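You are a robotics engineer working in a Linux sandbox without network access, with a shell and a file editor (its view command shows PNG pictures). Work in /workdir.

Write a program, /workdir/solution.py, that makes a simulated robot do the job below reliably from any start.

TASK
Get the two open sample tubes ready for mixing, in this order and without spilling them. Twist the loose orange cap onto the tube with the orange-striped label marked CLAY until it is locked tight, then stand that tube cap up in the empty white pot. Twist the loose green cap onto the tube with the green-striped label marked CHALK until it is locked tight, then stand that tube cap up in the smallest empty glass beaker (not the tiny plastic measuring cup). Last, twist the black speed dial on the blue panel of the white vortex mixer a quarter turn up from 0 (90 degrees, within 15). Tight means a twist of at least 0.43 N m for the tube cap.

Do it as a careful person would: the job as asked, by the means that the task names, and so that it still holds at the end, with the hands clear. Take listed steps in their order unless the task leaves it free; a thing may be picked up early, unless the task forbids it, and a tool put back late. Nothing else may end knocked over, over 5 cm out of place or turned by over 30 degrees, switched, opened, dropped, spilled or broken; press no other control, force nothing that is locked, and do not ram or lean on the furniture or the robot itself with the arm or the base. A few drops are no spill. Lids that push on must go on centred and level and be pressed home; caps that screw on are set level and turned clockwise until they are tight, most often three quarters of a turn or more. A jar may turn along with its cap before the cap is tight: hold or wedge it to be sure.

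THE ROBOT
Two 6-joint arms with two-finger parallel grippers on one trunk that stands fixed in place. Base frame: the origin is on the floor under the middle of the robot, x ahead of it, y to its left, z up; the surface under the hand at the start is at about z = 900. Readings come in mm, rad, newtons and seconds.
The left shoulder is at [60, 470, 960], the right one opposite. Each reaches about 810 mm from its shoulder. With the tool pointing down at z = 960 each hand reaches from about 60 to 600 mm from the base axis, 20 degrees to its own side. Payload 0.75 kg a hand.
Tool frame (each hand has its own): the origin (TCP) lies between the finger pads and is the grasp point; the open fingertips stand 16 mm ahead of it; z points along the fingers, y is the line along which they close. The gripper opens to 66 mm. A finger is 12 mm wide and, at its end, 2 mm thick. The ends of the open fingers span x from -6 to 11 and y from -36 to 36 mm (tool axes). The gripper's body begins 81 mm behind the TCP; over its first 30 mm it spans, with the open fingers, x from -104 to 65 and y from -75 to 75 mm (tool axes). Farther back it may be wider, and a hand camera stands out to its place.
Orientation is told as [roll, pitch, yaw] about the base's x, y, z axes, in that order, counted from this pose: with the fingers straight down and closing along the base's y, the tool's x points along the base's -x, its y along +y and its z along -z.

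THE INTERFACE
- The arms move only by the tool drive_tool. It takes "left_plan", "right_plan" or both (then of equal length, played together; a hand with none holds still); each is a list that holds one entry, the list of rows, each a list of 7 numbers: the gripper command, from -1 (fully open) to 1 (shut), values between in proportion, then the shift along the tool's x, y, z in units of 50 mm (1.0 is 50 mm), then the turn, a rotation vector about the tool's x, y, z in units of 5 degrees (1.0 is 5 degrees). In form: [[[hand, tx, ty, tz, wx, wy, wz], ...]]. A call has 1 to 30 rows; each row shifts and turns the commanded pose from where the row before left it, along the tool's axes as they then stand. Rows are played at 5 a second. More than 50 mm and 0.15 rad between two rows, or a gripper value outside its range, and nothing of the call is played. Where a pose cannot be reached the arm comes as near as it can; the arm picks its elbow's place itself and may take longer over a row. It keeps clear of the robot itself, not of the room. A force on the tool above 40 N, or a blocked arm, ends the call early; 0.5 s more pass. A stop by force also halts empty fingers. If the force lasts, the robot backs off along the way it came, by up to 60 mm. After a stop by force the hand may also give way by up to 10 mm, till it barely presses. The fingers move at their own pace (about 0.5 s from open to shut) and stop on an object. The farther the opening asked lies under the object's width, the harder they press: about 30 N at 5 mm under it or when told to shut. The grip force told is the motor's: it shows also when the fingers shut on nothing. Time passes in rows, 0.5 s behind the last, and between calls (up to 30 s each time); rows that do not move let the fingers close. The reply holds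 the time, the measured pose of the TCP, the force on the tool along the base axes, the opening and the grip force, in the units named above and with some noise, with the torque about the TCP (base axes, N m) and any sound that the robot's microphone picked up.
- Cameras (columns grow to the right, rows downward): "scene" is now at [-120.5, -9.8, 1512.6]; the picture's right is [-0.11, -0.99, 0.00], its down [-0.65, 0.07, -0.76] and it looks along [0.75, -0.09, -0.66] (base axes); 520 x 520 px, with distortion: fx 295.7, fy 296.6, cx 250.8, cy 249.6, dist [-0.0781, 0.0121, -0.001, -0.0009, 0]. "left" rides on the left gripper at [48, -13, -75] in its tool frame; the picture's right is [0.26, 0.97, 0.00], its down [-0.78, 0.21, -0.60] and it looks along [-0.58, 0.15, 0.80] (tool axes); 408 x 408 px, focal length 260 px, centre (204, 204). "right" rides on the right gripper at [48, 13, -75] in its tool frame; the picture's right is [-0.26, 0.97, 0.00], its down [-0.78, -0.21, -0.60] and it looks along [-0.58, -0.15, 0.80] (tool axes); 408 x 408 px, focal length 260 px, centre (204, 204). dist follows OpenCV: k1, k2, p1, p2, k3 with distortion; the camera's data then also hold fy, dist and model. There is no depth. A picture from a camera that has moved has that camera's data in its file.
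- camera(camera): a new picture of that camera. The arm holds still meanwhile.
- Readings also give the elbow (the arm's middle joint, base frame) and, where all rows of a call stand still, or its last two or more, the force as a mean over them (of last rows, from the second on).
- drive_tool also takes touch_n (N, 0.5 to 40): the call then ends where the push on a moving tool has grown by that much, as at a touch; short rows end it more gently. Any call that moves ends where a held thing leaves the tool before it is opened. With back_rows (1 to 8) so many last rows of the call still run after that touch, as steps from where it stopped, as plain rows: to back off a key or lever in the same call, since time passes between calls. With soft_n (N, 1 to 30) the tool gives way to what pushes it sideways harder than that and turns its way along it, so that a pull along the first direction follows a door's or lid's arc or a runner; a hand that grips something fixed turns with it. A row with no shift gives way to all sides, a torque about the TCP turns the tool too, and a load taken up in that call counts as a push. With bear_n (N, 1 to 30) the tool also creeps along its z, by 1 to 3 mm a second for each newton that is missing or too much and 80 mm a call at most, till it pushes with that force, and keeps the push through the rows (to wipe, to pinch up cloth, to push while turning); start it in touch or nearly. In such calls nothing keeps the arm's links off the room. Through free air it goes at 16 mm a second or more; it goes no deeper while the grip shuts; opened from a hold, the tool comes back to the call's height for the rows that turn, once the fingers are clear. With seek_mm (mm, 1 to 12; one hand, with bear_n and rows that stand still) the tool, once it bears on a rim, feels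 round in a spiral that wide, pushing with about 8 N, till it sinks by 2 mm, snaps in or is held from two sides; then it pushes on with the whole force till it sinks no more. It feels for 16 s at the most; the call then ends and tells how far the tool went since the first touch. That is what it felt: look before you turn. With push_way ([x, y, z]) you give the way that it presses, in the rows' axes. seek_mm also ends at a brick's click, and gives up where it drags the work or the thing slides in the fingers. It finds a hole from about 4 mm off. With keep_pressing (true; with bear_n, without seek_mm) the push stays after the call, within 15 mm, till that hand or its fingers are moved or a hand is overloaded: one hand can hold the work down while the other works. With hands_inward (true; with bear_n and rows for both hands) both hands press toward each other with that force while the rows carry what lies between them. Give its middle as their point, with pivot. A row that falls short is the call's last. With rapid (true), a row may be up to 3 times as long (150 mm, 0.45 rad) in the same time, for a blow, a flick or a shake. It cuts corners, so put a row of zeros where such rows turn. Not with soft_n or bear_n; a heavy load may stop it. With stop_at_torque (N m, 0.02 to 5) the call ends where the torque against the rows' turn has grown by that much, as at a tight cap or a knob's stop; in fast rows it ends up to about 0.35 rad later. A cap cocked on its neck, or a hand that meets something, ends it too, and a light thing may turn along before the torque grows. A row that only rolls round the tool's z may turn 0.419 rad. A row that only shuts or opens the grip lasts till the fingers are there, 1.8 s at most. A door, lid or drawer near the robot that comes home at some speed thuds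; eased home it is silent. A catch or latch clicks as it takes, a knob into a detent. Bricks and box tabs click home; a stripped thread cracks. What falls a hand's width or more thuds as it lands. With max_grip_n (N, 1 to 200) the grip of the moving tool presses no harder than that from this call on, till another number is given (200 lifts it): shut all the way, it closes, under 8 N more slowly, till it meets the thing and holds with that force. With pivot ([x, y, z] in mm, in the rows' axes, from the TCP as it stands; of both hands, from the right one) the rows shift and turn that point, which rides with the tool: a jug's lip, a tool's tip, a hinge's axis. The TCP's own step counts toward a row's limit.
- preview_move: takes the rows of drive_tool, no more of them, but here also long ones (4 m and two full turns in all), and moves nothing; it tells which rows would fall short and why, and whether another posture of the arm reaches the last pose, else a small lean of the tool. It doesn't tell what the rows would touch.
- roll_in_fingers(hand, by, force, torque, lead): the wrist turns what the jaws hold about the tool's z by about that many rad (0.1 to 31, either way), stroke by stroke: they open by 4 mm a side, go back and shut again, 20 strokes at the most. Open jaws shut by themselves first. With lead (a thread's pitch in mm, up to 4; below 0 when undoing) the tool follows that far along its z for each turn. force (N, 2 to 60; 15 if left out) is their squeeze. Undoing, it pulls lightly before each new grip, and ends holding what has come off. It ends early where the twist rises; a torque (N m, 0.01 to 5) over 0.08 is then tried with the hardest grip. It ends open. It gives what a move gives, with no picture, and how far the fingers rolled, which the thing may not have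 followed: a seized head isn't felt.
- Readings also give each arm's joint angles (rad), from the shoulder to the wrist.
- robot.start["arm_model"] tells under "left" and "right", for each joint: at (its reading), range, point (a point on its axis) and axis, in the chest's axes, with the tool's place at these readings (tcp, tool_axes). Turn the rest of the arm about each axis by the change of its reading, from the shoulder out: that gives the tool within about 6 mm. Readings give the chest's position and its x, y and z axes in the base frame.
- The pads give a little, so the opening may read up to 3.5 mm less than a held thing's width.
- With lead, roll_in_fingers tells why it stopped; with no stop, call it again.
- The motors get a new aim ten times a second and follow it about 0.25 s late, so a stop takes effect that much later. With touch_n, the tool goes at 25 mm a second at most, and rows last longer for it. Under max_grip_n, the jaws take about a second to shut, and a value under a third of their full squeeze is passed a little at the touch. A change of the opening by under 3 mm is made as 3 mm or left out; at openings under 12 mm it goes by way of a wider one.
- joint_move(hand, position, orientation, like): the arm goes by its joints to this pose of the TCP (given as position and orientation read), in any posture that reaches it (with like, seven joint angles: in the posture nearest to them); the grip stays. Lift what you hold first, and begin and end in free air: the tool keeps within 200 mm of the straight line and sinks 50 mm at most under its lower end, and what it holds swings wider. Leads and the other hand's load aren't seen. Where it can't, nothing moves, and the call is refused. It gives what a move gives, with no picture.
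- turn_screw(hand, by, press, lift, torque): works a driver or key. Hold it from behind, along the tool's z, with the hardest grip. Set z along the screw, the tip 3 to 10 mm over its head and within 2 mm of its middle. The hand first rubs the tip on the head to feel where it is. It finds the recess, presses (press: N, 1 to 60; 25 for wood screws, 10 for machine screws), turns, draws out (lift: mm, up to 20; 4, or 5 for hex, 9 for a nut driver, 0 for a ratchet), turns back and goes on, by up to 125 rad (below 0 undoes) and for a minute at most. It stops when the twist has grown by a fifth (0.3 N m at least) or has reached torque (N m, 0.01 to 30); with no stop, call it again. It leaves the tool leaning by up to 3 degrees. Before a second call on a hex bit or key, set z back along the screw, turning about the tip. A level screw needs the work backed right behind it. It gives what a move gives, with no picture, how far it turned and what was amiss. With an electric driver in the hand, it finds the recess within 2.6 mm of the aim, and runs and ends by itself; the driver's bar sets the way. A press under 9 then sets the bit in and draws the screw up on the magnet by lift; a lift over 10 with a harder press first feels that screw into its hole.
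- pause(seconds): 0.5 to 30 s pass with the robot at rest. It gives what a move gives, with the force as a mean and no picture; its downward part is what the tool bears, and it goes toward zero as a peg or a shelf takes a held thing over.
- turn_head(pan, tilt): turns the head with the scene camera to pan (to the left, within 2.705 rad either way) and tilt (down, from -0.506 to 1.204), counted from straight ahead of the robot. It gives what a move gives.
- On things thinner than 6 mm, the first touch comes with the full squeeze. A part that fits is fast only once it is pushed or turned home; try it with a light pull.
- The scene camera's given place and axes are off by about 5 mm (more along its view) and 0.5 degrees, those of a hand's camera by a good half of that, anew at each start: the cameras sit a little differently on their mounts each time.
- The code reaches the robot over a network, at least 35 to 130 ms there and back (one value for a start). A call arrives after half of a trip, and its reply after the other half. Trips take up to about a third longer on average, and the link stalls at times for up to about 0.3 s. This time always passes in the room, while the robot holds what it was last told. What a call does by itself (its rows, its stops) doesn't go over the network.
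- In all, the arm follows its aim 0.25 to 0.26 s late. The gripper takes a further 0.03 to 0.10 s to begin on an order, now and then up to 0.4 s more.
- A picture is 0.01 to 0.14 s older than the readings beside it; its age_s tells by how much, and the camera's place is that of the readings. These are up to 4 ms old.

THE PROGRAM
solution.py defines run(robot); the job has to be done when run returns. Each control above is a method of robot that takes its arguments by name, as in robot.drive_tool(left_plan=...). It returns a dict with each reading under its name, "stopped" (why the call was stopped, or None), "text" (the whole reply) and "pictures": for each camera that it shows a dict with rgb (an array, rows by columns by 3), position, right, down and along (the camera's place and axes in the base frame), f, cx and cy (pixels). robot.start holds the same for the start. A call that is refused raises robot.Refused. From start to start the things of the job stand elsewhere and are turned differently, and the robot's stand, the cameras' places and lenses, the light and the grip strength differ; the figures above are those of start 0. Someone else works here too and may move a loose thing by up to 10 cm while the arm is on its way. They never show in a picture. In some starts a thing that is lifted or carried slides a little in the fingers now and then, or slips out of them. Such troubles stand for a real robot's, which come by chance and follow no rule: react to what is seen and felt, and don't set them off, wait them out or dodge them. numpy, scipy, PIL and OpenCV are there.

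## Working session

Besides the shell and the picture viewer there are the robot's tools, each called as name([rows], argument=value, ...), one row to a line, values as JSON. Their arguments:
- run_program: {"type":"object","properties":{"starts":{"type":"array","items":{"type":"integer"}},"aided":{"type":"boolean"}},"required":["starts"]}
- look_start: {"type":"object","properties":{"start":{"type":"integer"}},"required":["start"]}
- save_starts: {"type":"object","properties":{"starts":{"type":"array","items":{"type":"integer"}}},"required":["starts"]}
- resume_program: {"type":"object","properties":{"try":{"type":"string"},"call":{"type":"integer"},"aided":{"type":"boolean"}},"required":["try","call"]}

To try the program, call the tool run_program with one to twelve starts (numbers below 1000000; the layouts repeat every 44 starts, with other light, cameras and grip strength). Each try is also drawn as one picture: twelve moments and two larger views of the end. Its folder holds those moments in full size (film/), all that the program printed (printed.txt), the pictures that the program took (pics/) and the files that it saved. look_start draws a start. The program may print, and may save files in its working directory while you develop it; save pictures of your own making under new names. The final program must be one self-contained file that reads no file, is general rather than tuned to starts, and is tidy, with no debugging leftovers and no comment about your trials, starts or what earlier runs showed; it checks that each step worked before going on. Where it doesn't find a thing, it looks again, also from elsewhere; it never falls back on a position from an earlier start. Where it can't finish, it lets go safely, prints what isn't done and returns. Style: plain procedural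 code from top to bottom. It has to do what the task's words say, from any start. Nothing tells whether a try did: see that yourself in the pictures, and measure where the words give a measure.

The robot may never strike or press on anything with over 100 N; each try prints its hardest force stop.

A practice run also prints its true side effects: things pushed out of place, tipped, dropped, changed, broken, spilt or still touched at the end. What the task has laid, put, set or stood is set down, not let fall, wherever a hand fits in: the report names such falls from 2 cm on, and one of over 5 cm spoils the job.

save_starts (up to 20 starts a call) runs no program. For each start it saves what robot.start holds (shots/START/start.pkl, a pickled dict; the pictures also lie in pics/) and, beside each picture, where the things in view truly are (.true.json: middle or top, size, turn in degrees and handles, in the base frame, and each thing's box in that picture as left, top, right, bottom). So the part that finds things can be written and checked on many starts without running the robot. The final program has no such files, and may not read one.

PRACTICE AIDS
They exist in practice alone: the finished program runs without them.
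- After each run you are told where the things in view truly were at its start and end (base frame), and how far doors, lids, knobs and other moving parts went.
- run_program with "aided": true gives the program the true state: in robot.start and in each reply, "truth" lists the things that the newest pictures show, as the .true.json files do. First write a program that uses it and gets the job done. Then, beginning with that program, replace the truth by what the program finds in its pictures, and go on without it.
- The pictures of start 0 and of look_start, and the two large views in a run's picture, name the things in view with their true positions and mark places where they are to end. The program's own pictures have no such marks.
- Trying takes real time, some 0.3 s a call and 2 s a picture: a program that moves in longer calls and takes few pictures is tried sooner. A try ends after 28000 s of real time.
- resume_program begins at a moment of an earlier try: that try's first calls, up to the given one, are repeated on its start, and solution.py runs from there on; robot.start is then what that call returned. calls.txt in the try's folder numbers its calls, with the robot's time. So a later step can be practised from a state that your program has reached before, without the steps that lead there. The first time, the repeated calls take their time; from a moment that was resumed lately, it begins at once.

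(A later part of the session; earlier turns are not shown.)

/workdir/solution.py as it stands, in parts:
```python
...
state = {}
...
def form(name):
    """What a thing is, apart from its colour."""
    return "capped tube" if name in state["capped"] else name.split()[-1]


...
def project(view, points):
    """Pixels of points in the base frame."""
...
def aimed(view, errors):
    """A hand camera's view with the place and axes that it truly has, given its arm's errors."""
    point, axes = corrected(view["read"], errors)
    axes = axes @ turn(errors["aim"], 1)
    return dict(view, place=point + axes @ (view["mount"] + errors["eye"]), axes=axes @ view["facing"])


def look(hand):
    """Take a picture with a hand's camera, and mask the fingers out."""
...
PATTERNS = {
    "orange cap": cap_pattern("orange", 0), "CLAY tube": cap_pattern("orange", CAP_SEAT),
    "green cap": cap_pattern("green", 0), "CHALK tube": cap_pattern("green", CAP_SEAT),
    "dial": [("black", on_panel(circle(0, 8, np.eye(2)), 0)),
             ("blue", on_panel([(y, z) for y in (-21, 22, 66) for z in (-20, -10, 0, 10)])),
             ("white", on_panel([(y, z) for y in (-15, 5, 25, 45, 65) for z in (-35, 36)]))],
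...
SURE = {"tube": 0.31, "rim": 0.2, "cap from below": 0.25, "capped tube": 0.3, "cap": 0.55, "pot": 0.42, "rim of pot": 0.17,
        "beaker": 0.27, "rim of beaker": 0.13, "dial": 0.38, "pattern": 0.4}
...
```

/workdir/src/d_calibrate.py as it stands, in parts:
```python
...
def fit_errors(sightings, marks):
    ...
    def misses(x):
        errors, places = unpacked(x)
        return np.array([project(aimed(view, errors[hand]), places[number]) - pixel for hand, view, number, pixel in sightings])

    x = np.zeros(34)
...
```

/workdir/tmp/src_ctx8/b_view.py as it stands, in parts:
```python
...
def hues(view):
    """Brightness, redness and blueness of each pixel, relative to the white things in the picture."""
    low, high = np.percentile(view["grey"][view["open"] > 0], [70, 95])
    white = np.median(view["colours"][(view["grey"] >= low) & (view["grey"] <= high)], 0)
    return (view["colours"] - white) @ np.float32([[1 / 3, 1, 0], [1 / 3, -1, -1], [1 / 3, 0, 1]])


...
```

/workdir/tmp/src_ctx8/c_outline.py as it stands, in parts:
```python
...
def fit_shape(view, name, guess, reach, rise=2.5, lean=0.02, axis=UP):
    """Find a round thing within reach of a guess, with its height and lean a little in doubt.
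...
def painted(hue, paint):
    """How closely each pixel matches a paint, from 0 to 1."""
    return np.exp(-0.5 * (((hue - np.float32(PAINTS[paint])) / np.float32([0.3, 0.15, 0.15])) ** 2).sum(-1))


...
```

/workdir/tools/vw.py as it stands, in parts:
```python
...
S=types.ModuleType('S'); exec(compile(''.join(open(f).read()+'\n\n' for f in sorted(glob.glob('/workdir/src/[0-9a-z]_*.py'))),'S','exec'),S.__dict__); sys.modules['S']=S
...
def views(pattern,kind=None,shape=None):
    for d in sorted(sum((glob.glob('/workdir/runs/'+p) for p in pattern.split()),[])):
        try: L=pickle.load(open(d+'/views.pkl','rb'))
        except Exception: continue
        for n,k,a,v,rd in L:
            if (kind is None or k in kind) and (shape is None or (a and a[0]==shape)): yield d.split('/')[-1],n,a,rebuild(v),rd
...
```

```bash
cd /workdir; cat src/f_steps.py
```

```text
# ---------------------------------------------------------------- taking and putting

WIDTHS = {"cap": (31, 37.5), "tube": (16, 29.5), "capped tube": (30, 37.5), "dial": (23, 30)}


def measure(hand, name, reach, shape=None):
    """Bring a thing's place up to date with a hand's camera; gives its foot."""
    shape = shape or form(name)
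    score, foot, _ = fit_shape(look(hand), shape, state["places"][name], reach, rise=1.2)
    if score < SURE[shape]:
        del state["places"][name]
        raise Trouble(f"the {name} isn't where it was")
    state["places"][name] = at_height(foot, TABLE)
    return state["places"][name]


def holds(hand, name):
    return WIDTHS[form(name)][0] < gap(hand) < WIDTHS[form(name)][1]


def check_hold(hand, name):
    if not holds(hand, name):
        raise Trouble(f"the {name} slipped out of the fingers")


def grip(hand, name):
    set_grip(hand, 0)
    note("grip", name, hand, gap(hand))
    if not holds(hand, name):
        raise Trouble(f"the {hand} hand didn't get hold of the {name}")


def release(hand, back=55):
    """Open a hand and draw it back along its fingers."""
    set_grip(hand, OPENING)
    point, axes = pose(hand)
    move(hand, point - back * axes[:, 2] + 8 * UP, within=6)


def touch_down(hand, target):
    """Lower a hand toward a pose and feel for what bears it there, in short steps."""
    move(hand, target[0] + 6 * UP, target[1], within=2.5, step=10)
    for _ in range(70):
        height = pose(hand)[0][2]
        follow(hand, [(at_height(target[0], height - 3.5), target[1])])
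        if pose(hand)[0][2] > height - 1.4:
            note("down", pose(hand)[0] - target[0])
            return
    raise Trouble(f"the {hand} hand finds nothing to stand on")


def close_in(name, stance):
    """Bring an open hand round a thing, measuring it on the way; gives its foot."""
    hand = stance[0]
    go_to(hand, *reach_route(name, stance, state["places"][name])[0])
    move(hand, *reach_route(name, stance, measure(hand, name, 18))[1], within=3)
    foot = measure(hand, name, 6)
    move(hand, *reach_route(name, stance, foot)[2])
    return foot


def carry(hand, name, route, trail):
    """Move a held thing through poses, which are added to its trail."""
    for target in route:
        trail.append(pose(hand))
        move(hand, *target, within=2.5, step=20)
        note("carried", name, gap(hand))
        check_hold(hand, name)


def give_up(hand, name, trail):
    """Take a held thing back the way it came and let go; forget where a lost thing was."""
    if trail and holds(hand, name):
        for target in trail[:0:-1]:
            move(hand, *target, within=3, step=20)
        touch_down(hand, trail[0])
    else:
        state["places"].pop(name, None)
    release(hand)


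def shift(name, stance, spot):
    """Carry a thing low over the table to a spot."""
    hand, trail = stance[0], []
    foot = close_in(name, stance)
    try:
        grip(hand, name)
        carry(hand, name, [grasp_pose(name, stance, end, lift=15) for end in (foot, spot)], trail)
        touch_down(hand, grasp_pose(name, stance, spot))
    except Trouble:
        give_up(hand, name, trail)
        raise
    release(hand)
    rise(hand)
    settle(name, spot)


def settle(name, place):
    """Note where the robot itself has put a thing."""
    state["places"][name] = place
    state["looks"].pop(name, None)


def prepare(plan, *names):
    """Survey and plan a step, first carrying things to where the plan wants them."""
    for _ in range(4):
        survey()
        errand, *stances = plan(*names)
        note("stances", errand, stances)
        if not errand:
            return stances
        shift(*errand)
    raise Trouble(f"found no good place for the {names[0]}")


# ---------------------------------------------------------------- capping

FIRST_ROLL, LAST_ROLL = -2.75, 2.85
OVER_MOUTH = -3.5       # height over the rim at which a cap's edge has entered
TIGHT = 0.48            # N m, a little over what the job asks for
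WRIST_FRICTION = 0.09


def roll_by(hand, angle, pace, delay=0, **options):
    """Turn a hand clockwise about its fingers' axis, after some rows at rest; gives why it was stopped."""
    count = min(int(abs(angle) / pace) + 1, 30 - delay)
    steps = [0] * delay + [np.degrees(angle / count) / 5] * count
    rows = [[state["grip"][hand], 0, 0, 0, 0, 0, step] for step in steps]
    stopped = call("drive_tool", **{hand + "_plan": [rows]}, **options)["stopped"]
    if options:
        slacken(hand)
    return stopped or ""


def twist(hand):
    """The torque with which a hand turns clockwise."""
    return -np.dot(state["reading"][hand + "_ft_torque"], as_read(hand)[2][:, 2])


def over_tube(hand, foot, height, roll):
    """The pose that points straight down from a height over a tube's foot, with the wrist rolled to an angle."""
    point = at_height(foot, TABLE + height)
    axes = axes_at((hand, 0, np.pi / 2, 0), foot)
    return point, axes @ turn_z(roll + state["errors"][hand]["joints"][5] - posture(hand, point, axes)[5])


def wrist_roll(hand):
    return as_read(hand)[0][5]


def bear_down(hand):
    """Keep a held tube lightly pressed on the table."""
    follow(hand, [(pose(hand)[0] - 2.5 * UP, pose(hand)[1])])


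def hold_tube(tube, stance, capper):
    """Grip a tube from the side, while the capping hand watches it from above; gives its foot."""
    holder = stance[0]
    swing(capper, posture(capper, *watch_pose(capper, state["places"][tube])))
    go_to(holder, *hold_pose(stance, measure(capper, tube, 18), 65, 12))
    foot = measure(capper, tube, 6)
    move(holder, *hold_pose(stance, foot, 25), within=2)
    move(holder, *hold_pose(stance, foot), within=1.2)
    set_grip(holder, 0)
    note("grip", tube, gap(holder))
    if not 20 < gap(holder) < 29:
        raise Trouble(f"the {holder} hand didn't get hold of the {tube}")
    bear_down(holder)
    swing(capper, posture(capper, *over_tube(capper, foot, RIM + 65, FIRST_ROLL)))
    return foot


def leave_tube(stance, capper, foot):
    """Take the capping hand up from a tube and the holding hand away from it."""
    holder = stance[0]
    move(capper, at_height(pose(capper)[0], max(pose(capper)[0][2], TABLE + RIM + 65)), within=8)
    if holder not in state["parked"]:
        bear_down(holder)
        set_grip(holder, OPENING)
        move(holder, *hold_pose(stance, foot, 65, 12), within=8)
        swing(capper, posture(capper, *watch_pose(capper, foot)))
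        note("picture", look(capper))
        rise(holder)
        park(holder)


def above_rim(capper, ahead):
    """How high the lower edge of a held cap, so far ahead of the TCP, is over a tube's rim."""
    return pose(capper)[0][2] - ahead - TABLE - RIM


def steer_cap(cap, capper, holder, foot, ahead):
    """Lower a held cap onto a held tube's rim, steering by the holding hand's camera; gives where the TCP is aimed."""
    rim = offset = None
    for height in (6, 2.5, OVER_MOUTH):
        view, (point, axes) = look(holder), pose(capper)
        check_hold(capper, cap)
        # The two hide each other as they meet, so only a clear sighting replaces an earlier one.
        score, place, axis = fit_shape(view, "rim", foot, 4, rise=0.3)
        if score > SURE["rim"] * (1 if rim is None else 1.5):
            rim = place + RIM * axis
        score, edge, _ = fit_shape(view, "cap from below", point - ahead * UP, 6, rise=0.3)
        if score > SURE["cap from below"] * (1 if offset is None else 1.5):
            offset = point - edge
        if rim is None or offset is None:
            raise Trouble(f"can't make out the {cap} and the tube's rim")
        aim = at_height(rim + offset, point[2] + height - above_rim(capper, ahead))
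        follow(capper, [(aim, axes)])
        note("steer", aim - point, at_height(pose(capper)[0] - aim, above_rim(capper, ahead)), rim - foot)
    return aim


def seat_cap(cap, capper, holder, foot, ahead, radius):
    """Set a held cap over a held tube's mouth, sliding it lightly round if it lands on the rim; gives how high it stays."""
    move(capper, *over_tube(capper, foot, RIM + ahead + 12, FIRST_ROLL), within=2.5)
    aim, axes = steer_cap(cap, capper, holder, foot, ahead), pose(capper)[1]
    for spot in circle(aim, radius, count=8):
        if above_rim(capper, ahead) > OVER_MOUTH:
            follow(capper, [(at_height(spot, pose(capper)[0][2] - 0.5), axes)])
            note("slide", at_height(pose(capper)[0] - aim, above_rim(capper, ahead)))
    return above_rim(capper, ahead)


def run_down(cap, capper, holder, foot, ahead):
    """Spin a held cap down a held tube's thread. One that binds early or not at all is undone and set on anew."""
    for radius, torque in zip((1, 1, 1.5, 1.5, 2, 2.5), np.linspace(0.14, 0.24, 6)):
        height, stopped = seat_cap(cap, capper, holder, foot, ahead, radius), ""
        if height <= OVER_MOUTH:
            stopped = roll_by(capper, LAST_ROLL - wrist_roll(capper), 0.17, bear_n=4, stop_at_torque=torque)
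            note("run", stopped, wrist_roll(capper), twist(capper), above_rim(capper, ahead), gap(capper))
            if "torque" in stopped and wrist_roll(capper) > FIRST_ROLL + 3.6:
                return
            roll_by(capper, FIRST_ROLL - wrist_roll(capper), 0.3)
        follow(capper, [(pose(capper)[0] + 12 * UP, pose(capper)[1])])
        # A cap that rested on the rim has shown how far ahead of the TCP it really is.
        ahead += 0 if stopped else max(height, OVER_MOUTH)
        if ahead > sum(GRASPS["cap"]) + 4:
            raise Trouble(f"the {cap} has slid in the fingers")
    raise Trouble(f"the {cap} doesn't run on its thread")


def ease_off(hand):
    """Stop pressing down, so that the hand doesn't sink when it opens."""
    follow(hand, [(pose(hand)[0] + 2 * UP, pose(hand)[1])])


def wind_back(hand, cap, angle):
    """If the wrist can't turn on by an angle, wind it back and take a new grip on a cap."""
    if wrist_roll(hand) + angle > LAST_ROLL:
        ease_off(hand)
        point = pose(hand)[0]
        set_grip(hand, 54)
        move(hand, *over_tube(hand, point, point[2] + 8 - TABLE, wrist_roll(hand)), within=2)
        roll_by(hand, -wrist_roll(hand), 0.4)
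        move(hand, *over_tube(hand, point, point[2] - TABLE, 0))
        grip(hand, cap)


def tighten(cap, capper, holder):
    """Hold a tube deep in the fingers, press it on the table and slowly twist its cap until the torque says tight."""
    point, axes = pose(holder)
    for push in (12, 15, 18):
        set_grip(holder, 40)
        move(holder, point + 14 * unit(at_height(axes[:, 2], 0)), axes, within=2)
        set_grip(holder, 0)
        bear_down(holder)
        wind_back(capper, cap, 0.7)
        stopped = roll_by(capper, min(0.8, LAST_ROLL - wrist_roll(capper)), 0.04, delay=4, bear_n=push, stop_at_torque=TIGHT)
        note("tight", stopped[:45], wrist_roll(capper), twist(capper), gap(capper), gap(holder), pose(capper)[0], np.array(state["reading"][capper + "_ft_force"]))
        check_hold(capper, cap)
        if "torque" in stopped or twist(capper) > TIGHT + WRIST_FRICTION:
            # The wrist backs off at a stop, so a last nip follows, in which the tube slips before the thread can strip.
            wind_back(capper, cap, 0.25)
            roll_by(capper, 0.3, 0.04, delay=4, bear_n=12)
            note("nip", wrist_roll(capper), twist(capper))
            return
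    raise Trouble(f"the {cap} doesn't get tight")


def screw_on(tube, cap):
    """Twist a cap onto a tube with one hand while the other holds the tube."""
    hold, fetch = prepare(plan_capping, tube, cap)
    holder, capper, foot, trail = hold[0], other(hold[0]), state["places"][tube], []
    if fetch:
        cap_foot = close_in(cap, fetch)
        try:
            grip(capper, cap)
            carry(capper, cap, [reach_route(cap, fetch, cap_foot + 15 * UP)[0]], trail)
        except Trouble:
            give_up(capper, cap, trail)
            raise
    home = joints(capper)
    try:
        foot = hold_tube(tube, hold, capper)
        if fetch:
            run_down(cap, capper, holder, foot, trail[0][0][2] - TABLE)
            trail.clear()
            state["capped"].add(tube)
            state["done"].add(cap)
            del state["places"][cap]
            settle(tube, foot)
        else:
            move(capper, *over_tube(capper, foot, CAP_SEAT + sum(GRASPS["cap"]), FIRST_ROLL), within=2)
            grip(capper, cap)
        tighten(cap, capper, holder)
    finally:
        if not trail:
            ease_off(capper)
            set_grip(capper, OPENING)
        leave_tube(hold, capper, state["places"].get(tube, foot))
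        if trail:
            swing(capper, home)
            give_up(capper, cap, trail)


# ---------------------------------------------------------------- standing a tube in a vessel

def lower_into(hand, tube, vessel, stance):
    """Check that a vessel is still under a held tube, and lower the tube onto its floor."""
    _, above, down, _ = deliver_route(tube, stance, vessel, measure(hand, vessel, 8, "rim of " + vessel))
    move(hand, *above, within=3)
    for depth in (18, 32):
        follow(hand, line(pose(hand), (above[0] - depth * UP, above[1]), 8))
    note("entered", pose(hand)[0] - above[0])
    if pose(hand)[0][2] > above[0][2] - 24:
        raise Trouble(f"the {tube} doesn't go into the {vessel}")
    touch_down(hand, down)


def stand_in(tube, vessel):
    """Carry a capped tube to a vessel and stand it on the vessel's floor."""
    take, lift, put = prepare(plan_delivery, tube, vessel)
    hand, trail = put[0], []
    go_to(hand, *deliver_route(tube, put, vessel, state["places"][vessel])[0])
    move(hand, *deliver_route(tube, put, vessel, measure(hand, vessel, 18))[1], within=3)
    target = measure(hand, vessel, 6)
    rise(hand)
    foot, above = close_in(tube, take), deliver_route(tube, put, vessel, target)[1]
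    try:
        grip(hand, tube)
        carry(hand, tube, [grasp_pose(tube, take, foot, lift=lift), grasp_pose(tube, put, target, lift=lift), above], trail)
        trail.append(above)
        lower_into(hand, tube, vessel, put)
    except Trouble:
        give_up(hand, tube, trail)
        raise
    release(hand, 45)
    score = max([score for score, _ in leads_in(look(hand), tube, target, 24)], default=0)
    note("standing", score)
    rise(hand)
    if score < SURE["pattern"] and not confirm(tube, target, 1):
        del state["places"][tube]
        raise Trouble(f"the {tube} isn't seen standing in the {vessel}")
    settle(tube, target + 5 * UP)
    state["done"] |= {tube, vessel}


# ---------------------------------------------------------------- the dial

def read_dial(hand, place, reach):
    """The dial's place as a hand measures it, and how far its pointer has turned clockwise from the top."""
    view = look(hand)
    score, face, _ = fit_shape(view, "dial", place + DIAL_HEIGHT * UP, reach, axis=-PANEL[2])
    if score < SURE["dial"]:
        del state["places"]["dial"]
        raise Trouble("the dial isn't where it was")
    angles = np.radians(np.arange(-90, 270))
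    rays = np.c_[-np.sin(angles), np.cos(angles)] @ PANEL[:2]
    light = sample(np.exp(view["grey"]), project(view, face + np.arange(5, 11.1, 0.5)[:, None, None] * rays)).mean(0)
    angle = angles[np.convolve(np.tile(light, 3), np.hanning(21), "same")[360:720].argmax()]
    note("pointer", np.degrees(angle))
    return face - DIAL_HEIGHT * UP, angle


def set_dial():
    """Twist the dial until its pointer shows a quarter turn."""
    survey()
    angle = 0.0
    for _ in range(6):
        stance, stroke = plan_dial(DIAL_TURN - angle)
        note("stances", stance, stroke)
        hand, place = stance[0], state["places"]["dial"]
        park(other(hand))
        go_to(hand, *dial_pose(stance, place, 120))
        place, _ = read_dial(hand, place, 18)
        move(hand, *dial_pose(stance, place, 45), within=3)
        place, angle = read_dial(hand, place, 6)
        stroke = np.clip(DIAL_TURN - angle, min(stroke, 0) - 0.1, max(stroke, 0) + 0.1)
        move(hand, *dial_pose(stance, place))
        try:
            grip(hand, "dial")
            follow(hand, [dial_pose(stance, place, 0, share * stroke) for share in np.linspace(0, 1, 20)[1:]])
        finally:
            release(hand, 45)
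        _, angle = read_dial(hand, place, 6)
        rise(hand)
        if abs(angle - DIAL_TURN) < 0.12:
            return
    raise Trouble("the dial doesn't come to a quarter turn")
```

```bash
cd /workdir; cat tools/lg.sh; W=170 tools/lg.sh 046_start8897 236 290
```

```text
#!/bin/bash
# lg.sh run from to : compact log
awk -F/ -v a=${2:-0} -v b=${3:-99999} '$1>=a && $1<=b' /workdir/runs/$1/dbg.txt | grep -v -E " (reply [a-z_]* None stops so far|same .* (1.00|0.9[0-9])$|lead |plan |carried )" | sed -E 's/(measure#[0-9]+ .* [0-9.-]+ \[[^]]*\] \[[^]]*\]) \[[^]]*\]$/\1/; s/,(1\.|0\.99[0-9]*)\]/]/; s/stopped in row ([0-9]+) \(([a-z]+) hand\): the torque grew[^)]*$/torque stop \1/' | cut -c1-${W:-150}
238/431 STEP stand_in (CHALK tube beaker)
240/431 survey#73 pot[555.,-112.] dial[591.,160.] CLAY [558.,-113.] CHALK[358.,196.] beake[627.,-13.]
240/431 stances (CHALK tube (left 0.30 0.90 3.14) [375.,175.,900.]) ((left 0.80 0.22 3.14) 87 (left 0.20 0.22 3.14))
243/439 measure#74 capped tube  0.92 [359.8,186.,899.7] [0.01,-0.003]
245/441 measure#75 capped tube  0.85 [361.8,184.1,899.4] [-0.004,0.008]
251/448 grip CHALK tube left 33.80
259/455 down [0.7,-1.1,0.4]
265/465 survey#76 pot[555.,-112.] dial[591.,160.] CLAY [558.,-113.] CHALK[375.,175.] beake[627.,-13.]
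265/465 stances None ((left 0.80 0.22 3.14) 87 (left 0.20 0.22 3.14))
268/474 measure#77 beaker  0.45 [626.2,-11.2,899.1] [-0.002,-0.003]
270/476 measure#78 beaker  0.48 [627.3,-10.6,899.3] [-0.005,-0.013]
274/484 measure#79 capped tube  0.16 [388.9,168.6,900.3] [-0.005,0.]
274/484 TROUBLE stand_in the CHALK tube isn't where it was
276/492 STEP stand_in (CHALK tube beaker)
282/497 confirm CHALK tube 0.76 [375.,172.5,900.] -0.12 True
283/499 survey#80 pot[555.,-112.] dial[591.,160.] CLAY [558.,-113.] beake[627.,-11.] CHALK[375.,172.]
283/499 stances None ((left 0.80 0.28 3.14) 87 (left 0.20 0.28 3.14))
286/508 measure#81 beaker  0.49 [626.1,-11.9,899.2] [0.006,0.01]
288/510 measure#82 beaker  0.48 [627.6,-11.,900.4] [-0.011,-0.006]
```

```bash
cd /workdir; W=170 tools/lg.sh 046_start8877 200 322 | cut -c1-190 | head -120
```

```text
200/374 measure#65 rim  0.57 [371.3,125.,899.9] [-0.012,-0.006]
200/374 measure#66 cap from below  0.70 [367.9,124.2,1020.2] [0.018,-0.011]
201/376 steer [2.1,0.2,-4.2] [-1.,0.8,5.5] [1.6,0.3,109.8]
202/376 measure#67 rim  0.61 [370.3,124.7,900.] [0.002,-0.001]
202/376 measure#68 cap from below  0.66 [368.8,125.1,1015.5] [-0.003,0.004]
203/378 steer [1.6,-0.6,-3.] [-0.9,0.9,3.1] [2.1,0.4,110.]
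204/378 measure#69 rim  0.67 [370.1,124.3,899.9] [-0.003,0.007]
204/378 measure#70 cap from below  0.65 [370.1,125.4,1013.] [0.002,-0.001]
205/380 steer [-0.3,-0.3,-6.6] [2.3,-1.8,-1.4] [1.4,1.,109.9]
206/381 slide [0.9,-0.8,-1.4]
207/381 slide [0.9,-0.1,-2.3]
208/382 slide [0.3,0.7,-3.1]
209/383 slide [-0.2,0.7,-3.4]
210/384 slide [-0.4,0.6,-3.6]
211/391 run  2.84 0.05 -7.16 34.20
215/397 measure#71 rim  0.63 [369.7,126.5,899.9] [-0.005,-0.005]
215/397 measure#72 cap from below  0.65 [367.,126.1,1023.] [0.012,-0.015]
216/399 steer [2.,-0.2,-7.1] [0.9,-1.6,7.3] [0.7,1.8,109.9]
217/399 measure#73 rim  0.67 [371.7,125.6,899.9] [-0.018,0.]
217/399 measure#74 cap from below  0.72 [370.,124.3,1017.2] [-0.003,-0.014]
218/400 steer [-0.3,1.4,-4.8] [0.3,-0.5,3.8] [1.3,1.5,109.9]
219/400 measure#75 rim  0.65 [370.5,125.8,899.9] [-0.005,-0.003]
219/400 measure#76 cap from below  0.65 [370.4,125.4,1013.7] [0.004,-0.023]
220/402 steer [-0.4,0.2,-7.3] [-0.6,0.8,3.2] [1.6,1.4,109.9]
221/403 slide [0.1,0.9,2.4]
222/404 slide [1.1,0.1,2.5]
223/405 slide [-0.4,1.6,3.2]
224/405 slide [-0.4,1.8,2.3]
225/406 slide [0.2,1.1,2.3]
226/407 slide [0.6,0.6,2.2]
227/408 slide [1.6,-0.,2.]
228/408 slide [1.9,-0.1,2.]
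232/411 measure#77 rim  0.63 [372.7,126.6,899.9] [-0.018,-0.01]
232/411 measure#78 cap from below  0.65 [369.,126.7,1023.5] [0.01,-0.012]
233/413 steer [1.7,-1.2,-7.5] [0.3,1.2,4.4] [2.3,1.4,109.9]
234/413 measure#79 rim  0.66 [372.3,126.4,899.9] [-0.014,-0.008]
234/413 measure#80 cap from below  0.65 [371.1,126.3,1014.4] [-0.,-0.009]
235/415 steer [-0.3,-0.8,-1.9] [0.1,0.8,1.2] [2.4,1.4,109.9]
236/415 measure#81 rim  0.62 [370.5,125.4,899.8] [0.002,0.003]
236/415 measure#82 cap from below  0.38 [370.4,126.6,1011.2] [0.005,-0.011]
237/417 steer [0.3,-0.8,-4.7] [0.761,-0.497,-0.59] [2.3,1.7,109.8]
238/418 slide [0.9,-0.5,-2.7]
239/418 slide [1.5,0.5,-2.5]
240/419 slide [0.6,0.6,-3.2]
241/420 slide [-1.,0.7,-4.4]
242/420 reply drive_tool stopped in row 25 (left hand): the torque grew by the amount asked; the commanded pose is  torque stop 25
242/428 run torque stop 25
248/441 tight  2.44 0.55 34.20 19.70 [371.6,120.2,1016.9] [-0.9,-2.1,18.3]
261/453 grip green cap left 34.50
262/461 tight  0.76 0.48 34.50 18.60 [367.8,110.4,1014.5] [0.2,-5.7,21.8]
269/476 tight  1.57 0.39 34.20 17.70 [371.4,111.5,1009.6] [3.8,-5.4,29.2]
279/488 picture#83 
281/496 TROUBLE screw_on the green cap doesn't get tight
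283/499 STEP screw_on (CHALK tube green cap)
285/499 survey#84 pot[510.,-32.] dial[571.,168.] CLAY [510.,-32.] CHALK[368.,124.] beake[662.,75.]
285/499 stances None ((right 0.00 0.08 0.00) None)
287/501 measure#85 capped tube  0.69 [368.5,110.8,899.5] [0.013,0.005]
288/501 reply drive_tool None right hand out of reach, approached as far as the arm can: row 13 (row 13: the arm can't t
288/505 swing right out of reach [0.8,-0.2,1.8,0.2,0.,-0.2] [1.1,-0.1,1.9,-0.,-0.7,0.]
291/510 measure#86 capped tube  0.72 [368.7,111.,899.5] [0.012,0.004]
296/516 grip CHALK tube 24.10
303/527 grip green cap left 34.20
309/540 tight  -1.98 0.49 34.20 19.10 [365.4,102.3,1016.6] [-0.8,-4.1,18.6]
317/555 tight  -1.19 0.57 34.50 18.00 [361.,95.8,1015.7] [-5.,-1.9,20.3]
318/558 nip -0.89 0.59
```

```bash
cd /workdir; ls runs/046_start8897/dbg | head -5; cat tools/mont.py | head -30; python3 tools/mont.py tmp/a.png 1 2 - runs/046_start8897/dbg/79.png runs/046_start8897/dbg/74.png; W=170 tools/lg.sh 046_start8897 290 312
```

```text
1.png
10.png
11.png
12.png
13.png
import sys,cv2,numpy as np
# usage: mont.py out scale cols [crop x0,y0,x1,y1|-] files...
out,sc,cols,crop=sys.argv[1],float(sys.argv[2]),int(sys.argv[3]),sys.argv[4]
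ims=[]
for f in sys.argv[5:]:
    im=cv2.imread(f)
    if crop!='-':
        x0,y0,x1,y1=map(int,crop.split(',')); im=im[y0:y1,x0:x1]
    im=cv2.resize(im,None,fx=sc,fy=sc,interpolation=cv2.INTER_CUBIC if sc>=1 else cv2.INTER_AREA)
    p=f.split('/')
    cv2.putText(im,(p[-3][-14:]+'/' if len(p)>2 else '')+p[-1][:-4],(3,12),0,0.42,(0,0,255),1)
    ims.append(im)
h=max(i.shape[0] for i in ims);w=max(i.shape[1] for i in ims)
rows=(len(ims)+cols-1)//cols
M=np.zeros((rows*h,cols*w,3),np.uint8)
for k,i in enumerate(ims): M[k//cols*h:k//cols*h+i.shape[0],k%cols*w:k%cols*w+i.shape[1]]=i
cv2.imwrite(out,M)
292/518 measure#83 capped tube  0.54 [378.8,176.3,899.] [-0.007,-0.022]
294/520 measure#84 capped tube  0.52 [375.4,173.6,901.2] [0.001,0.004]
297/523 grip CHALK tube left 33.80
301/530 measure#85 rim of beaker  0.30 [627.4,-12.9,901.2] [-0.01,0.019]
303/533 entered [-0.7,-0.9,-32.7]
307/537 down [-0.6,-0.2,-1.3]
310/540 standing 0.91
312/548 STEP set_dial ()
```

View /workdir/tmp/a.png

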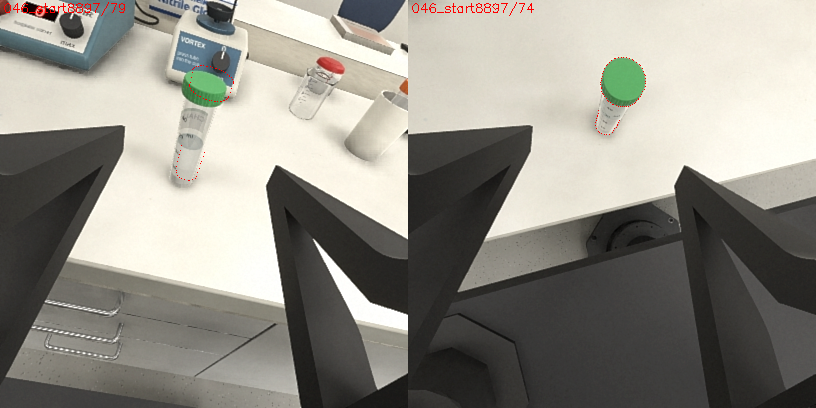

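```bash
cd /workdir; cat exp/dev.py | head -90; cat tools/vw.py | head -40
```

```text
import os, traceback
_run, _n = run, [0]
def _fmt(x):
    if isinstance(x, dict): return ''
    if isinstance(x, np.ndarray): return np.array2string(x, precision=3 if abs(x).max() <= 1 else 1, suppress_small=True, separator=',', max_line_width=999).replace(' ', '').replace('\n', '')
    if isinstance(x, (float, np.floating)): return '%.2f' % x
    if isinstance(x, (tuple, list)): return '(' + ' '.join(map(_fmt, x)) + ')'
    return str(x)[:90]
_views = []
def note(kind, *a):
    tag = ''
    views = [x for x in a if isinstance(x, dict)]
    if views:
        v = views[0]; _n[0] += 1; tag = '#%d' % _n[0]
        im = np.clip(np.exp(v['colours']) - 12, 0, 255).astype(np.uint8)[..., ::-1].copy()
        _views.append((_n[0], kind, [x for x in a if not isinstance(x, dict)], dict({k: x for k, x in v.items() if k not in ('colours', 'grey', 'open')}, rgb=im[..., ::-1].copy(), open=v['open'].astype(np.uint8)), {k: x for k, x in state['reading'].items() if k not in ('pictures', 'text')}))
        if kind == 'measure':
            for p in outline(v, SHAPES[a[0]], a[3][None], a[4][None]).reshape(-1, 2)[::2]:
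                if 0 <= p[0] < 407 and 0 <= p[1] < 407: im[int(round(p[1])), int(round(p[0]))] = (0, 0, 255)
        if kind == 'survey':
            for nm, p in state['places'].items(): cv2.drawMarker(im, tuple(int(x) for x in project(v, p)), (0, 0, 255), 0, 6)
            a = [nm[:5] + _fmt(np.round(p[:2])) for nm, p in state['places'].items()]
        os.makedirs('dbg', exist_ok=True); cv2.imwrite('dbg/%d.png' % _n[0], im)
    with open('dbg.txt', 'a') as f: f.write('%d/%.0f %s%s %s\n' % (state['robot'].count, state['reading']['clock'], kind, tag, ' '.join(map(_fmt, a))))
class Counter:
    def __init__(s, r): s.r, s.start, s.Refused, s.count, s.log = r, r.start, r.Refused, 0, []
    def __getattr__(s, n):
        def f(**k):
            r = getattr(s.r, n)(**k); s.count += 1
            s.log.append((n, k, {a: b for a, b in r.items() if a != 'pictures'}))
            if n != 'camera':
                x = [l for l in r['text'].split('\n') if l and not l.startswith(('left_', 'right_', 'chest', 'head', 'clock')) and 'joints allow' not in l and not l.startswith('stops so far')]
                if x or r['stopped']: note('reply', n, r['stopped'], *x)
            return r
        return f
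def attempt(step, *arguments):
    if step not in (stand_clear, rise):
        note('STEP', step.__name__, arguments)
        pickle.dump({k: v for k, v in state.items() if k not in ('robot', 'reading')}, open('state_%d.pkl' % state['robot'].count, 'wb'))
    try:
        step(*arguments); return True
    except (Trouble, state['robot'].Refused) as trouble:
        note('TROUBLE', step.__name__, str(trouble)); print(step.__name__, str(trouble)[:150]); return False
_follow, _moves = follow, []
def follow(hand, poses, **o):
    q0, w0, p0 = joints(hand), state['way'][hand].copy(), pose(hand)
    r = _follow(hand, poses, **o)
    _moves.append((state['robot'].count, hand, p0, poses[-1], pose(hand), w0, state['way'][hand].copy(), q0, len(poses), r))
    return r
def run(robot):
    c = Counter(robot)
    try: _run(c)
    except Exception: note('CRASH'); print(traceback.format_exc()[-900:])
    finally: pickle.dump(_views, open('views.pkl', 'wb')); pickle.dump(_moves, open('moves.pkl', 'wb')); pickle.dump(c.log, open('log.pkl', 'wb'))
import sys,pickle,glob,cv2,numpy as np,time
sys.path.insert(0,'/workdir'); sys.path.insert(0,'/workdir/dev')
import importlib.util,subprocess,types
S=types.ModuleType('S'); exec(compile(''.join(open(f).read()+'\n\n' for f in sorted(glob.glob('/workdir/src/[0-9a-z]_*.py'))),'S','exec'),S.__dict__); sys.modules['S']=S
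np.set_printoptions(precision=1,suppress=True,linewidth=180)
def rebuild(v):
    v=dict(v); v['colours']=np.log(v['rgb'].astype(np.float32)+12); v['grey']=v['colours'].mean(2); v['open']=v['open'].astype(np.float32); return v
def views(pattern,kind=None,shape=None):
    for d in sorted(sum((glob.glob('/workdir/runs/'+p) for p in pattern.split()),[])):
        try: L=pickle.load(open(d+'/views.pkl','rb'))
        except Exception: continue
        for n,k,a,v,rd in L:
            if (kind is None or k in kind) and (shape is None or (a and a[0]==shape)): yield d.split('/')[-1],n,a,rebuild(v),rd
def draw(v,shape=None,foot=None,tip=None,text='',axis=None):
    im=v['rgb'][...,::-1].copy()
    if shape is not None:
        f,ax=S.apparent(v,np.r_[foot,tip][None],S.UP if axis is None else axis)
        for p in S.outline(v,S.SHAPES[shape] if isinstance(shape,str) else shape,f,ax).reshape(-1,2):
            if 0<=p[0]<407 and 0<=p[1]<407: im[int(round(p[1])),int(round(p[0]))]=(255,0,255)
    cv2.putText(im,text,(3,12),0,.45,(0,0,255),1); return im
def grid(ims,cols,out='/workdir/tmp/a.png',scale=1):
    ims=[cv2.resize(i,None,fx=scale,fy=scale,interpolation=cv2.INTER_CUBIC if scale>1 else cv2.INTER_AREA) for i in ims]
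    while len(ims)%cols: ims.append(ims[0]*0)
    cv2.imwrite(out,np.vstack([np.hstack(ims[i:i+cols]) for i in range(0,len(ims),cols)]))
```

```bash
cd /workdir; cat > tmp/t1.py <<'E'
import sys; sys.path.insert(0,'/workdir/tools')
from vw import *
rows=[]
for d,n,a,v,rd in views('044_* 045_* 046_*',['measure'],'capped tube'):
    name,val,foot,axis,guess=a
    reach=18 if np.linalg.norm(foot-guess)>7 or True else 6
    hue=S.hues(v)
    paint=np.maximum(S.painted(hue,'green'),S.painted(hue,'orange'))
    out=[]
    for k in (0.5,):
        w=dict(v,grey=v['grey']-k*paint)
        s,f,ax=S.fit_shape(w,'capped tube',guess,reach,rise=1.2)
        out+=[s,np.linalg.norm((f-foot)[:2])]
    rows.append([val]+out)
    if val<0.6 or out[1]>1.2: print(d,n,'%.2f'%val,np.round(out,2).tolist())
r=np.array(rows); np.set_printoptions(precision=2); print(len(r),np.percentile(r,[0,5,50,95,100],axis=0))
E
OMP_NUM_THREADS=1 OPENBLAS_NUM_THREADS=1 python3 tmp/t1.py
```

```text
044_start8823 63 0.58 [0.53, 0.39]
044_start8831 78 0.54 [0.55, 6.39]
044_start8832 78 0.68 [0.66, 4.52]
045_start8823 80 0.69 [0.66, 4.18]
045_start8877 72 0.08 [0.09, 0.07]
046_start8877 91 0.58 [0.56, 0.86]
046_start8877 92 0.58 [0.63, 1.15]
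046_start8897 79 0.16 [0.47, 11.33]
046_start8897 83 0.54 [0.55, 0.41]
046_start8897 84 0.52 [0.47, 0.08]
046_start8899 80 0.58 [0.65, 0.44]
046_start8905 56 0.72 [0.65, 3.21]
148 [[ 0.08  0.09  0.02]
 [ 0.58  0.57  0.09]
 [ 0.85  0.81  0.24]
 [ 0.93  0.9   0.79]
 [ 0.94  0.92 11.33]]
```

```bash
cd /workdir; cat > tmp/t1.py <<'E'
import sys; sys.path.insert(0,'/workdir/tools')
from vw import *
want={('044_start8831',78),('044_start8832',78),('045_start8823',80),('046_start8905',56),('046_start8897',79),('046_start8897',83),('046_start8897',84),('046_start8877',92)}
for d,n,a,v,rd in views('044_* 045_* 046_*',['measure'],'capped tube'):
    if (d,n) not in want: continue
    name,val,foot,axis,guess=a
    hue=S.hues(v)
    paint=np.maximum(S.painted(hue,'green'),S.painted(hue,'orange'))
    print(d,n,'%.2f'%val,foot,'guess',guess)
    for k in (0,0.3,0.6,1.0):
        w=dict(v,grey=v['grey']-k*paint)
        s,f,ax=S.fit_shape(w,'capped tube',guess,18,rise=1.2)
        print('    ',k,'%.2f'%s,f)
E
OMP_NUM_THREADS=1 OPENBLAS_NUM_THREADS=1 python3 tmp/t1.py; grep -h -E "measure#(78|79) capped" runs/044_start883[12]/dbg.txt;  grep -h -E "measure#(80|81) capped" runs/045_start8823/dbg.txt; grep -h -E "measure#(56|57) capped" runs/046_start8905/dbg.txt
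```

```text
044_start8831 78 0.54 [421.3 154.6 900.3] guess [417.3 164.1 900. ]
     0 0.54 [421.2 154.6 900.2]
     0.3 0.49 [416.6 159.  896.4]
     0.6 0.57 [416.6 158.9 897. ]
     1.0 0.62 [416.5 158.8 897.3]
044_start8832 78 0.68 [401.3 121.8 900. ] guess [404.3 127.2 900. ]
     0 0.68 [401.3 121.8 900. ]
     0.3 0.67 [405.7 122.5 898.6]
     0.6 0.66 [405.8 122.6 898.4]
     1.0 0.65 [405.9 122.6 898.2]
045_start8823 80 0.69 [405.4 118.3 899.6] guess [409.  116.7 900. ]
     0 0.67 [408.1 115.3 898.7]
     0.3 0.66 [408.1 115.2 898.4]
     0.6 0.65 [408.1 115.  898.1]
     1.0 0.64 [408.1 114.9 897.8]
046_start8877 92 0.58 [361.9  98.3 899.6] guess [366.1 101.4 900. ]
     0 0.59 [361.9  98.3 899.6]
     0.3 0.61 [362.8  97.8 897.5]
     0.6 0.64 [362.7  97.8 897.6]
     1.0 0.64 [362.7  97.8 897.5]
046_start8897 79 0.16 [388.9 168.6 900.3] guess [375. 175. 900.]
     0 0.16 [388.8 168.6 900.4]
     0.3 0.42 [380.1 176.5 896.6]
     0.6 0.48 [379.8 176.5 897.1]
     1.0 0.51 [380.3 176.5 897. ]
046_start8897 83 0.54 [378.8 176.3 899. ] guess [375.  172.5 900. ]
     0 0.54 [378.9 176.4 898.9]
     0.3 0.55 [379.  176.3 898.6]
     0.6 0.56 [379.3 176.3 898.4]
     1.0 0.56 [379.5 176.3 898.1]
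046_start8897 84 0.52 [375.4 173.6 901.2] guess [378.8 176.3 900. ]
     0 0.53 [375.4 173.5 901.2]
     0.3 0.49 [375.4 173.5 901.2]
     0.6 0.60 [376.3 173.3 897.7]
     1.0 0.62 [376.2 173.4 897.8]
046_start8905 56 0.72 [ 378.6 -224.8  900.3] guess [ 378.6 -230.3  900. ]
     0 0.72 [ 378.9 -224.7  900.2]
     0.3 0.66 [ 380.5 -222.4  899.2]
     0.6 0.64 [ 380.6 -222.3  898.8]
     1.0 0.65 [ 378.8 -224.8  899.3]
267/489 measure#78 capped tube  0.54 [421.3,154.6,900.3] [-0.046,0.006,0.999] [417.3,164.1,900.]
269/492 measure#79 capped tube  0.82 [416.3,155.3,899.] [-0.003,0.007,1.] [421.3,154.6,900.]
254/456 measure#78 capped tube  0.68 [401.3,121.8,900.] [-0.003,0.,1.] [404.3,127.2,900.]
256/458 measure#79 capped tube  0.88 [400.7,121.5,899.9] [0.001,0.006,1.] [401.3,121.8,900.]
264/462 measure#80 capped tube  0.69 [405.4,118.3,899.6] [-0.001,-0.008,1.] [409.,116.7,900.]
132/281 measure#56 capped tube  0.72 [378.6,-224.8,900.3] [0.01,0.004,1.] [378.6,-230.3,900.]
134/283 measure#57 capped tube  0.92 [380.,-224.9,899.8] [0.007,0.005,1.] [378.6,-224.8,900.]
```

```bash
cd /workdir; grep -H TROUBLE runs/0{3[5-9],4[0-6]}_*/dbg.txt | sed -E 's/runs\///; s/\/dbg.txt//' | cut -c1-130 | tail -40; echo; grep -H -E " same .* (0\.[0-5][0-9]|-0\.[0-9]+)$" runs/04[4-6]_*/dbg.txt | sed -E 's/runs\///; s/\/dbg.txt//' | head -20; ls runs/046_start8897
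```

```text
043_start4400:211/389 TROUBLE stand_in the pot isn't where it was
043_start4400:329/588 TROUBLE stand_in the beaker isn't where it was
043_start4401:73/176 TROUBLE screw_on the orange cap isn't where it was
043_start4401:175/331 TROUBLE screw_on the CHALK tube isn't where it was
043_start4401:271/480 TROUBLE stand_in the beaker isn't where it was
043_start4402:71/180 TROUBLE screw_on the CLAY tube isn't where it was
043_start4402:108/240 TROUBLE screw_on the orange cap isn't where it was
043_start4402:194/381 TROUBLE stand_in the pot isn't where it was
043_start4402:315/590 TROUBLE stand_in the beaker isn't where it was
043_start4403:94/202 TROUBLE screw_on the orange cap isn't where it was
043_start4403:119/237 TROUBLE screw_on the CLAY tube isn't where it was
043_start4403:215/380 TROUBLE stand_in the pot isn't where it was
043_start4403:344/585 TROUBLE stand_in the beaker isn't where it was
043_start4412:70/176 TROUBLE screw_on the CLAY tube isn't where it was
043_start4412:105/239 TROUBLE screw_on the orange cap isn't where it was
043_start4412:192/376 TROUBLE stand_in the pot isn't where it was
043_start4425:110/227 TROUBLE screw_on the right arm can't reach [ 318.  -34. 1088.]
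043_start4425:123/253 TROUBLE screw_on the orange cap isn't where it was
043_start4425:136/281 TROUBLE screw_on the orange cap isn't where it was
043_start4425:149/310 TROUBLE screw_on the orange cap isn't where it was
043_start4425:162/339 TROUBLE screw_on the orange cap isn't where it was
043_start4433:192/404 TROUBLE stand_in the pot isn't where it was
043_start4433:211/446 TROUBLE stand_in the CLAY tube isn't where it was
043_start4434:72/173 TROUBLE screw_on the orange cap isn't where it was
043_start4434:165/315 TROUBLE stand_in the pot isn't where it was
043_start4434:211/397 TROUBLE screw_on the CHALK tube isn't where it was
043_start4434:303/552 TROUBLE stand_in the beaker isn't where it was
044_start8823:205/395 TROUBLE screw_on the CHALK tube isn't where it was
044_start8823:241/475 TROUBLE screw_on the CHALK tube isn't where it was
044_start8823:285/573 TROUBLE screw_on the CHALK tube isn't where it was
044_start8823:316/636 TROUBLE screw_on the CHALK tube isn't where it was
044_start8823:352/714 TROUBLE screw_on the CHALK tube isn't where it was
045_start8877:221/402 TROUBLE screw_on the left arm can't reach [ 371.  116. 1034.]
045_start8877:222/403 TROUBLE rise the left arm can't reach [ 366.  121. 1040.]
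045_start8877:237/428 TROUBLE screw_on the CHALK tube isn't where it was
045_start8877:294/519 TROUBLE screw_on can't find the CHALK tube
045_start8877:350/607 TROUBLE screw_on can't find the CHALK tube
045_start8877:406/695 TROUBLE screw_on can't find the CHALK tube
046_start8877:281/496 TROUBLE screw_on the green cap doesn't get tight
046_start8897:274/484 TROUBLE stand_in the CHALK tube isn't where it was

046_start8877:333/579 same CHALK tube -0.08
calls.txt
dbg
dbg.txt
film
film.png
log.pkl
moves.pkl
pics
printed.txt
solution.py
state_143.pkl
state_174.pkl
state_238.pkl
state_276.pkl
state_3.pkl
state_312.pkl
state_44.pkl
views.pkl
```

```bash
cd /workdir; cat runs/046_start8897/printed.txt
```

```text
stand_in the CHALK tube isn't where it was
Done.
```

```bash
cd /workdir; python3 - <<'E'
import re
p='src/f_steps.py'; s=open(p).read()
old='''    shape = shape or form(name)
    score, foot, _ = fit_shape(look(hand), shape, state["places"][name], reach, rise=1.2)
    if score < SURE[shape]:
'''
new='''    shape, view = shape or form(name), look(hand)
    score, foot, _ = fit_shape(view, shape, state["places"][name], reach, rise=1.2)
    if score < SURE[shape] and shape in ("cap", "capped tube"):
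        # Against a dark background only its colour sets a cap off.
        view["grey"] -= 0.6 * painted(hues(view), PATTERNS[name][0][0])
        score, foot, _ = fit_shape(view, shape, state["places"][name], reach, rise=1.2)
    if score < SURE[shape]:
'''
assert old in s; open(p,'w').write(s.replace(old,new))
p='src/d_calibrate.py'; s=open(p).read()
old='''        return np.array([project(aimed(view, errors[hand]), places[number]) - pixel for hand, view, number, pixel in sightings])
'''
new='''        return np.reshape([project(aimed(view, errors[hand]), places[number]) - pixel
                           for hand, view, number, pixel in sightings], (-1, 2))
'''
assert old in s; open(p,'w').write(s.replace(old,new))
E
cat > tools/final.sh <<'E'
#!/bin/bash
# final build: no notes, no harness
cd /workdir
(for f in src/[0-9a-x]_*.py src/z_run.py; do grep -v -E '^\s*note\(' $f; [ $f != src/z_run.py ] && echo && echo; done) > solution.py
python3 -m py_compile solution.py && echo built final
E
chmod +x tools/final.sh; tools/final.sh; grep -n -i -w note solution.py; python3 -m pyflakes solution.py 2>&1 | head; awk 'length>120{print FILENAME":"FNR": "length}' solution.py | wc -l; awk 'length>120{print FNR": "$0}' solution.py
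```

```text
built final
254:    """Note that the robot has made the measured pose its commanded one."""
1257:    """Note where the robot itself has put a thing."""
python3.13: No module named pyflakes
23
32: HAND_BALLS = np.vstack([BODY_BALLS, FINGER_BALLS, FINGER_BALLS * [1, -1, 1, 1], [[0, 0, z, 12] for z in (-5, -30, -55)]])
460:     return ring(high, radius, 1, 3, 8, DARKER) + flanks(low, high, radius, radius, 1, DARKER) + ring(low, radius, -1, 1, 8, DARKER)
486:     """How well the picture shows a shape in each of many poses, up to 1. An edge counts if it runs along a whole piece."""
530:     tries = prior + doubt * np.c_[random.uniform(-1.4, 1.4, (1000 * batches, 2)), random.normal(0, 0.7, (1000 * batches, 3))]
555:     "tube": (flanks(0, RIM, 13, 14.2, 7, ANY_EDGE) + ring(0, 13, -1, 1, 3, ANY_EDGE) + ring(RIM, 14.1, 1, 3, 3, ANY_EDGE)
557:     "distant tube": (ring(RIM, 14.1, 1, 3, 2, ANY_EDGE) + flanks(55, RIM, 13.5, 14, 2, ANY_EDGE) + ring(55, 12, 1, 3, 2, DARKER)
591:     return [(paint, circle((low + 12) * UP, 5)), (paint, circle((low + 9) * UP, 13)), ("white", circle((low + 6) * UP, 30))]
653:     tries = np.random.default_rng(count).uniform([-0.5, -0.8, 0.75, -1.2, 0.2, -2.7], [0.5, 0.6, 1.9, 1.2, 1.9, 2.7], (12000, 6))
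763:     feet = around + np.stack(np.meshgrid(np.arange(-reach, reach, 4.0), np.arange(-reach, reach, 2.5), [0]), -1).reshape(-1, 3)
826:         seen = score > SURE[kind] and not lidded(view, kind, foot) and not (kind == "tube" and one_sided(view, foot, axis))
895: SURE = {"tube": 0.31, "rim": 0.2, "cap from below": 0.25, "capped tube": 0.3, "cap": 0.55, "pot": 0.42, "rim of pot": 0.17,
930:     return [grasp_pose(name, stance, drawn_in, 115), grasp_pose(name, stance, place, 30), grasp_pose(name, stance, place)]
959:     return np.vstack([thing_balls(name, foot) for name, foot in state["places"].items() if name not in names + ("dial",)])
982:     balls = np.vstack([np.linspace(a, b, int(abs(a - b).max() / 20) + 2).reshape(-1, 4) for a, b in zip(balls, balls[1:])])
1033:     twisting = min(room(capper, [(spot + height * UP, axes_at((capper, 0, np.pi / 2, roll), spot)) for height in (150, 116)], others)
1037:                     lambda stance: cramp(twisting, room(holder, [hold_pose(stance, spot, 65, 12), hold_pose(stance, spot, -14)], others)))
1089:     """The best stance for taking a capped tube from a spot to a vessel and the height to carry it at, and their cost."""
1138:             + [dial_pose(stance, place, 0, share * angle) for share in (0.35, 0.7, 1.05)] + [dial_pose(stance, place, 45, angle)])
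1145:     for strokes, veer, dip in sorted(product((1, 2, 3), np.arange(-4, 5) / 10, np.arange(-3, 4) / 10), key=np.linalg.norm):
1151:             stance, turning = cheapest(stances, lambda s: cramp(room(s[0], dial_route(s, place, angle / strokes), others, bare=False)))
1368:     """Set a held cap over a held tube's mouth, sliding it lightly round if it lands on the rim; gives how high it stays."""
1420:         stopped = roll_by(capper, min(0.8, LAST_ROLL - wrist_roll(capper)), 0.04, delay=4, bear_n=push, stop_at_torque=TIGHT)
1490:         carry(hand, tube, [grasp_pose(tube, take, foot, lift=lift), grasp_pose(tube, put, target, lift=lift), above], trail)
```

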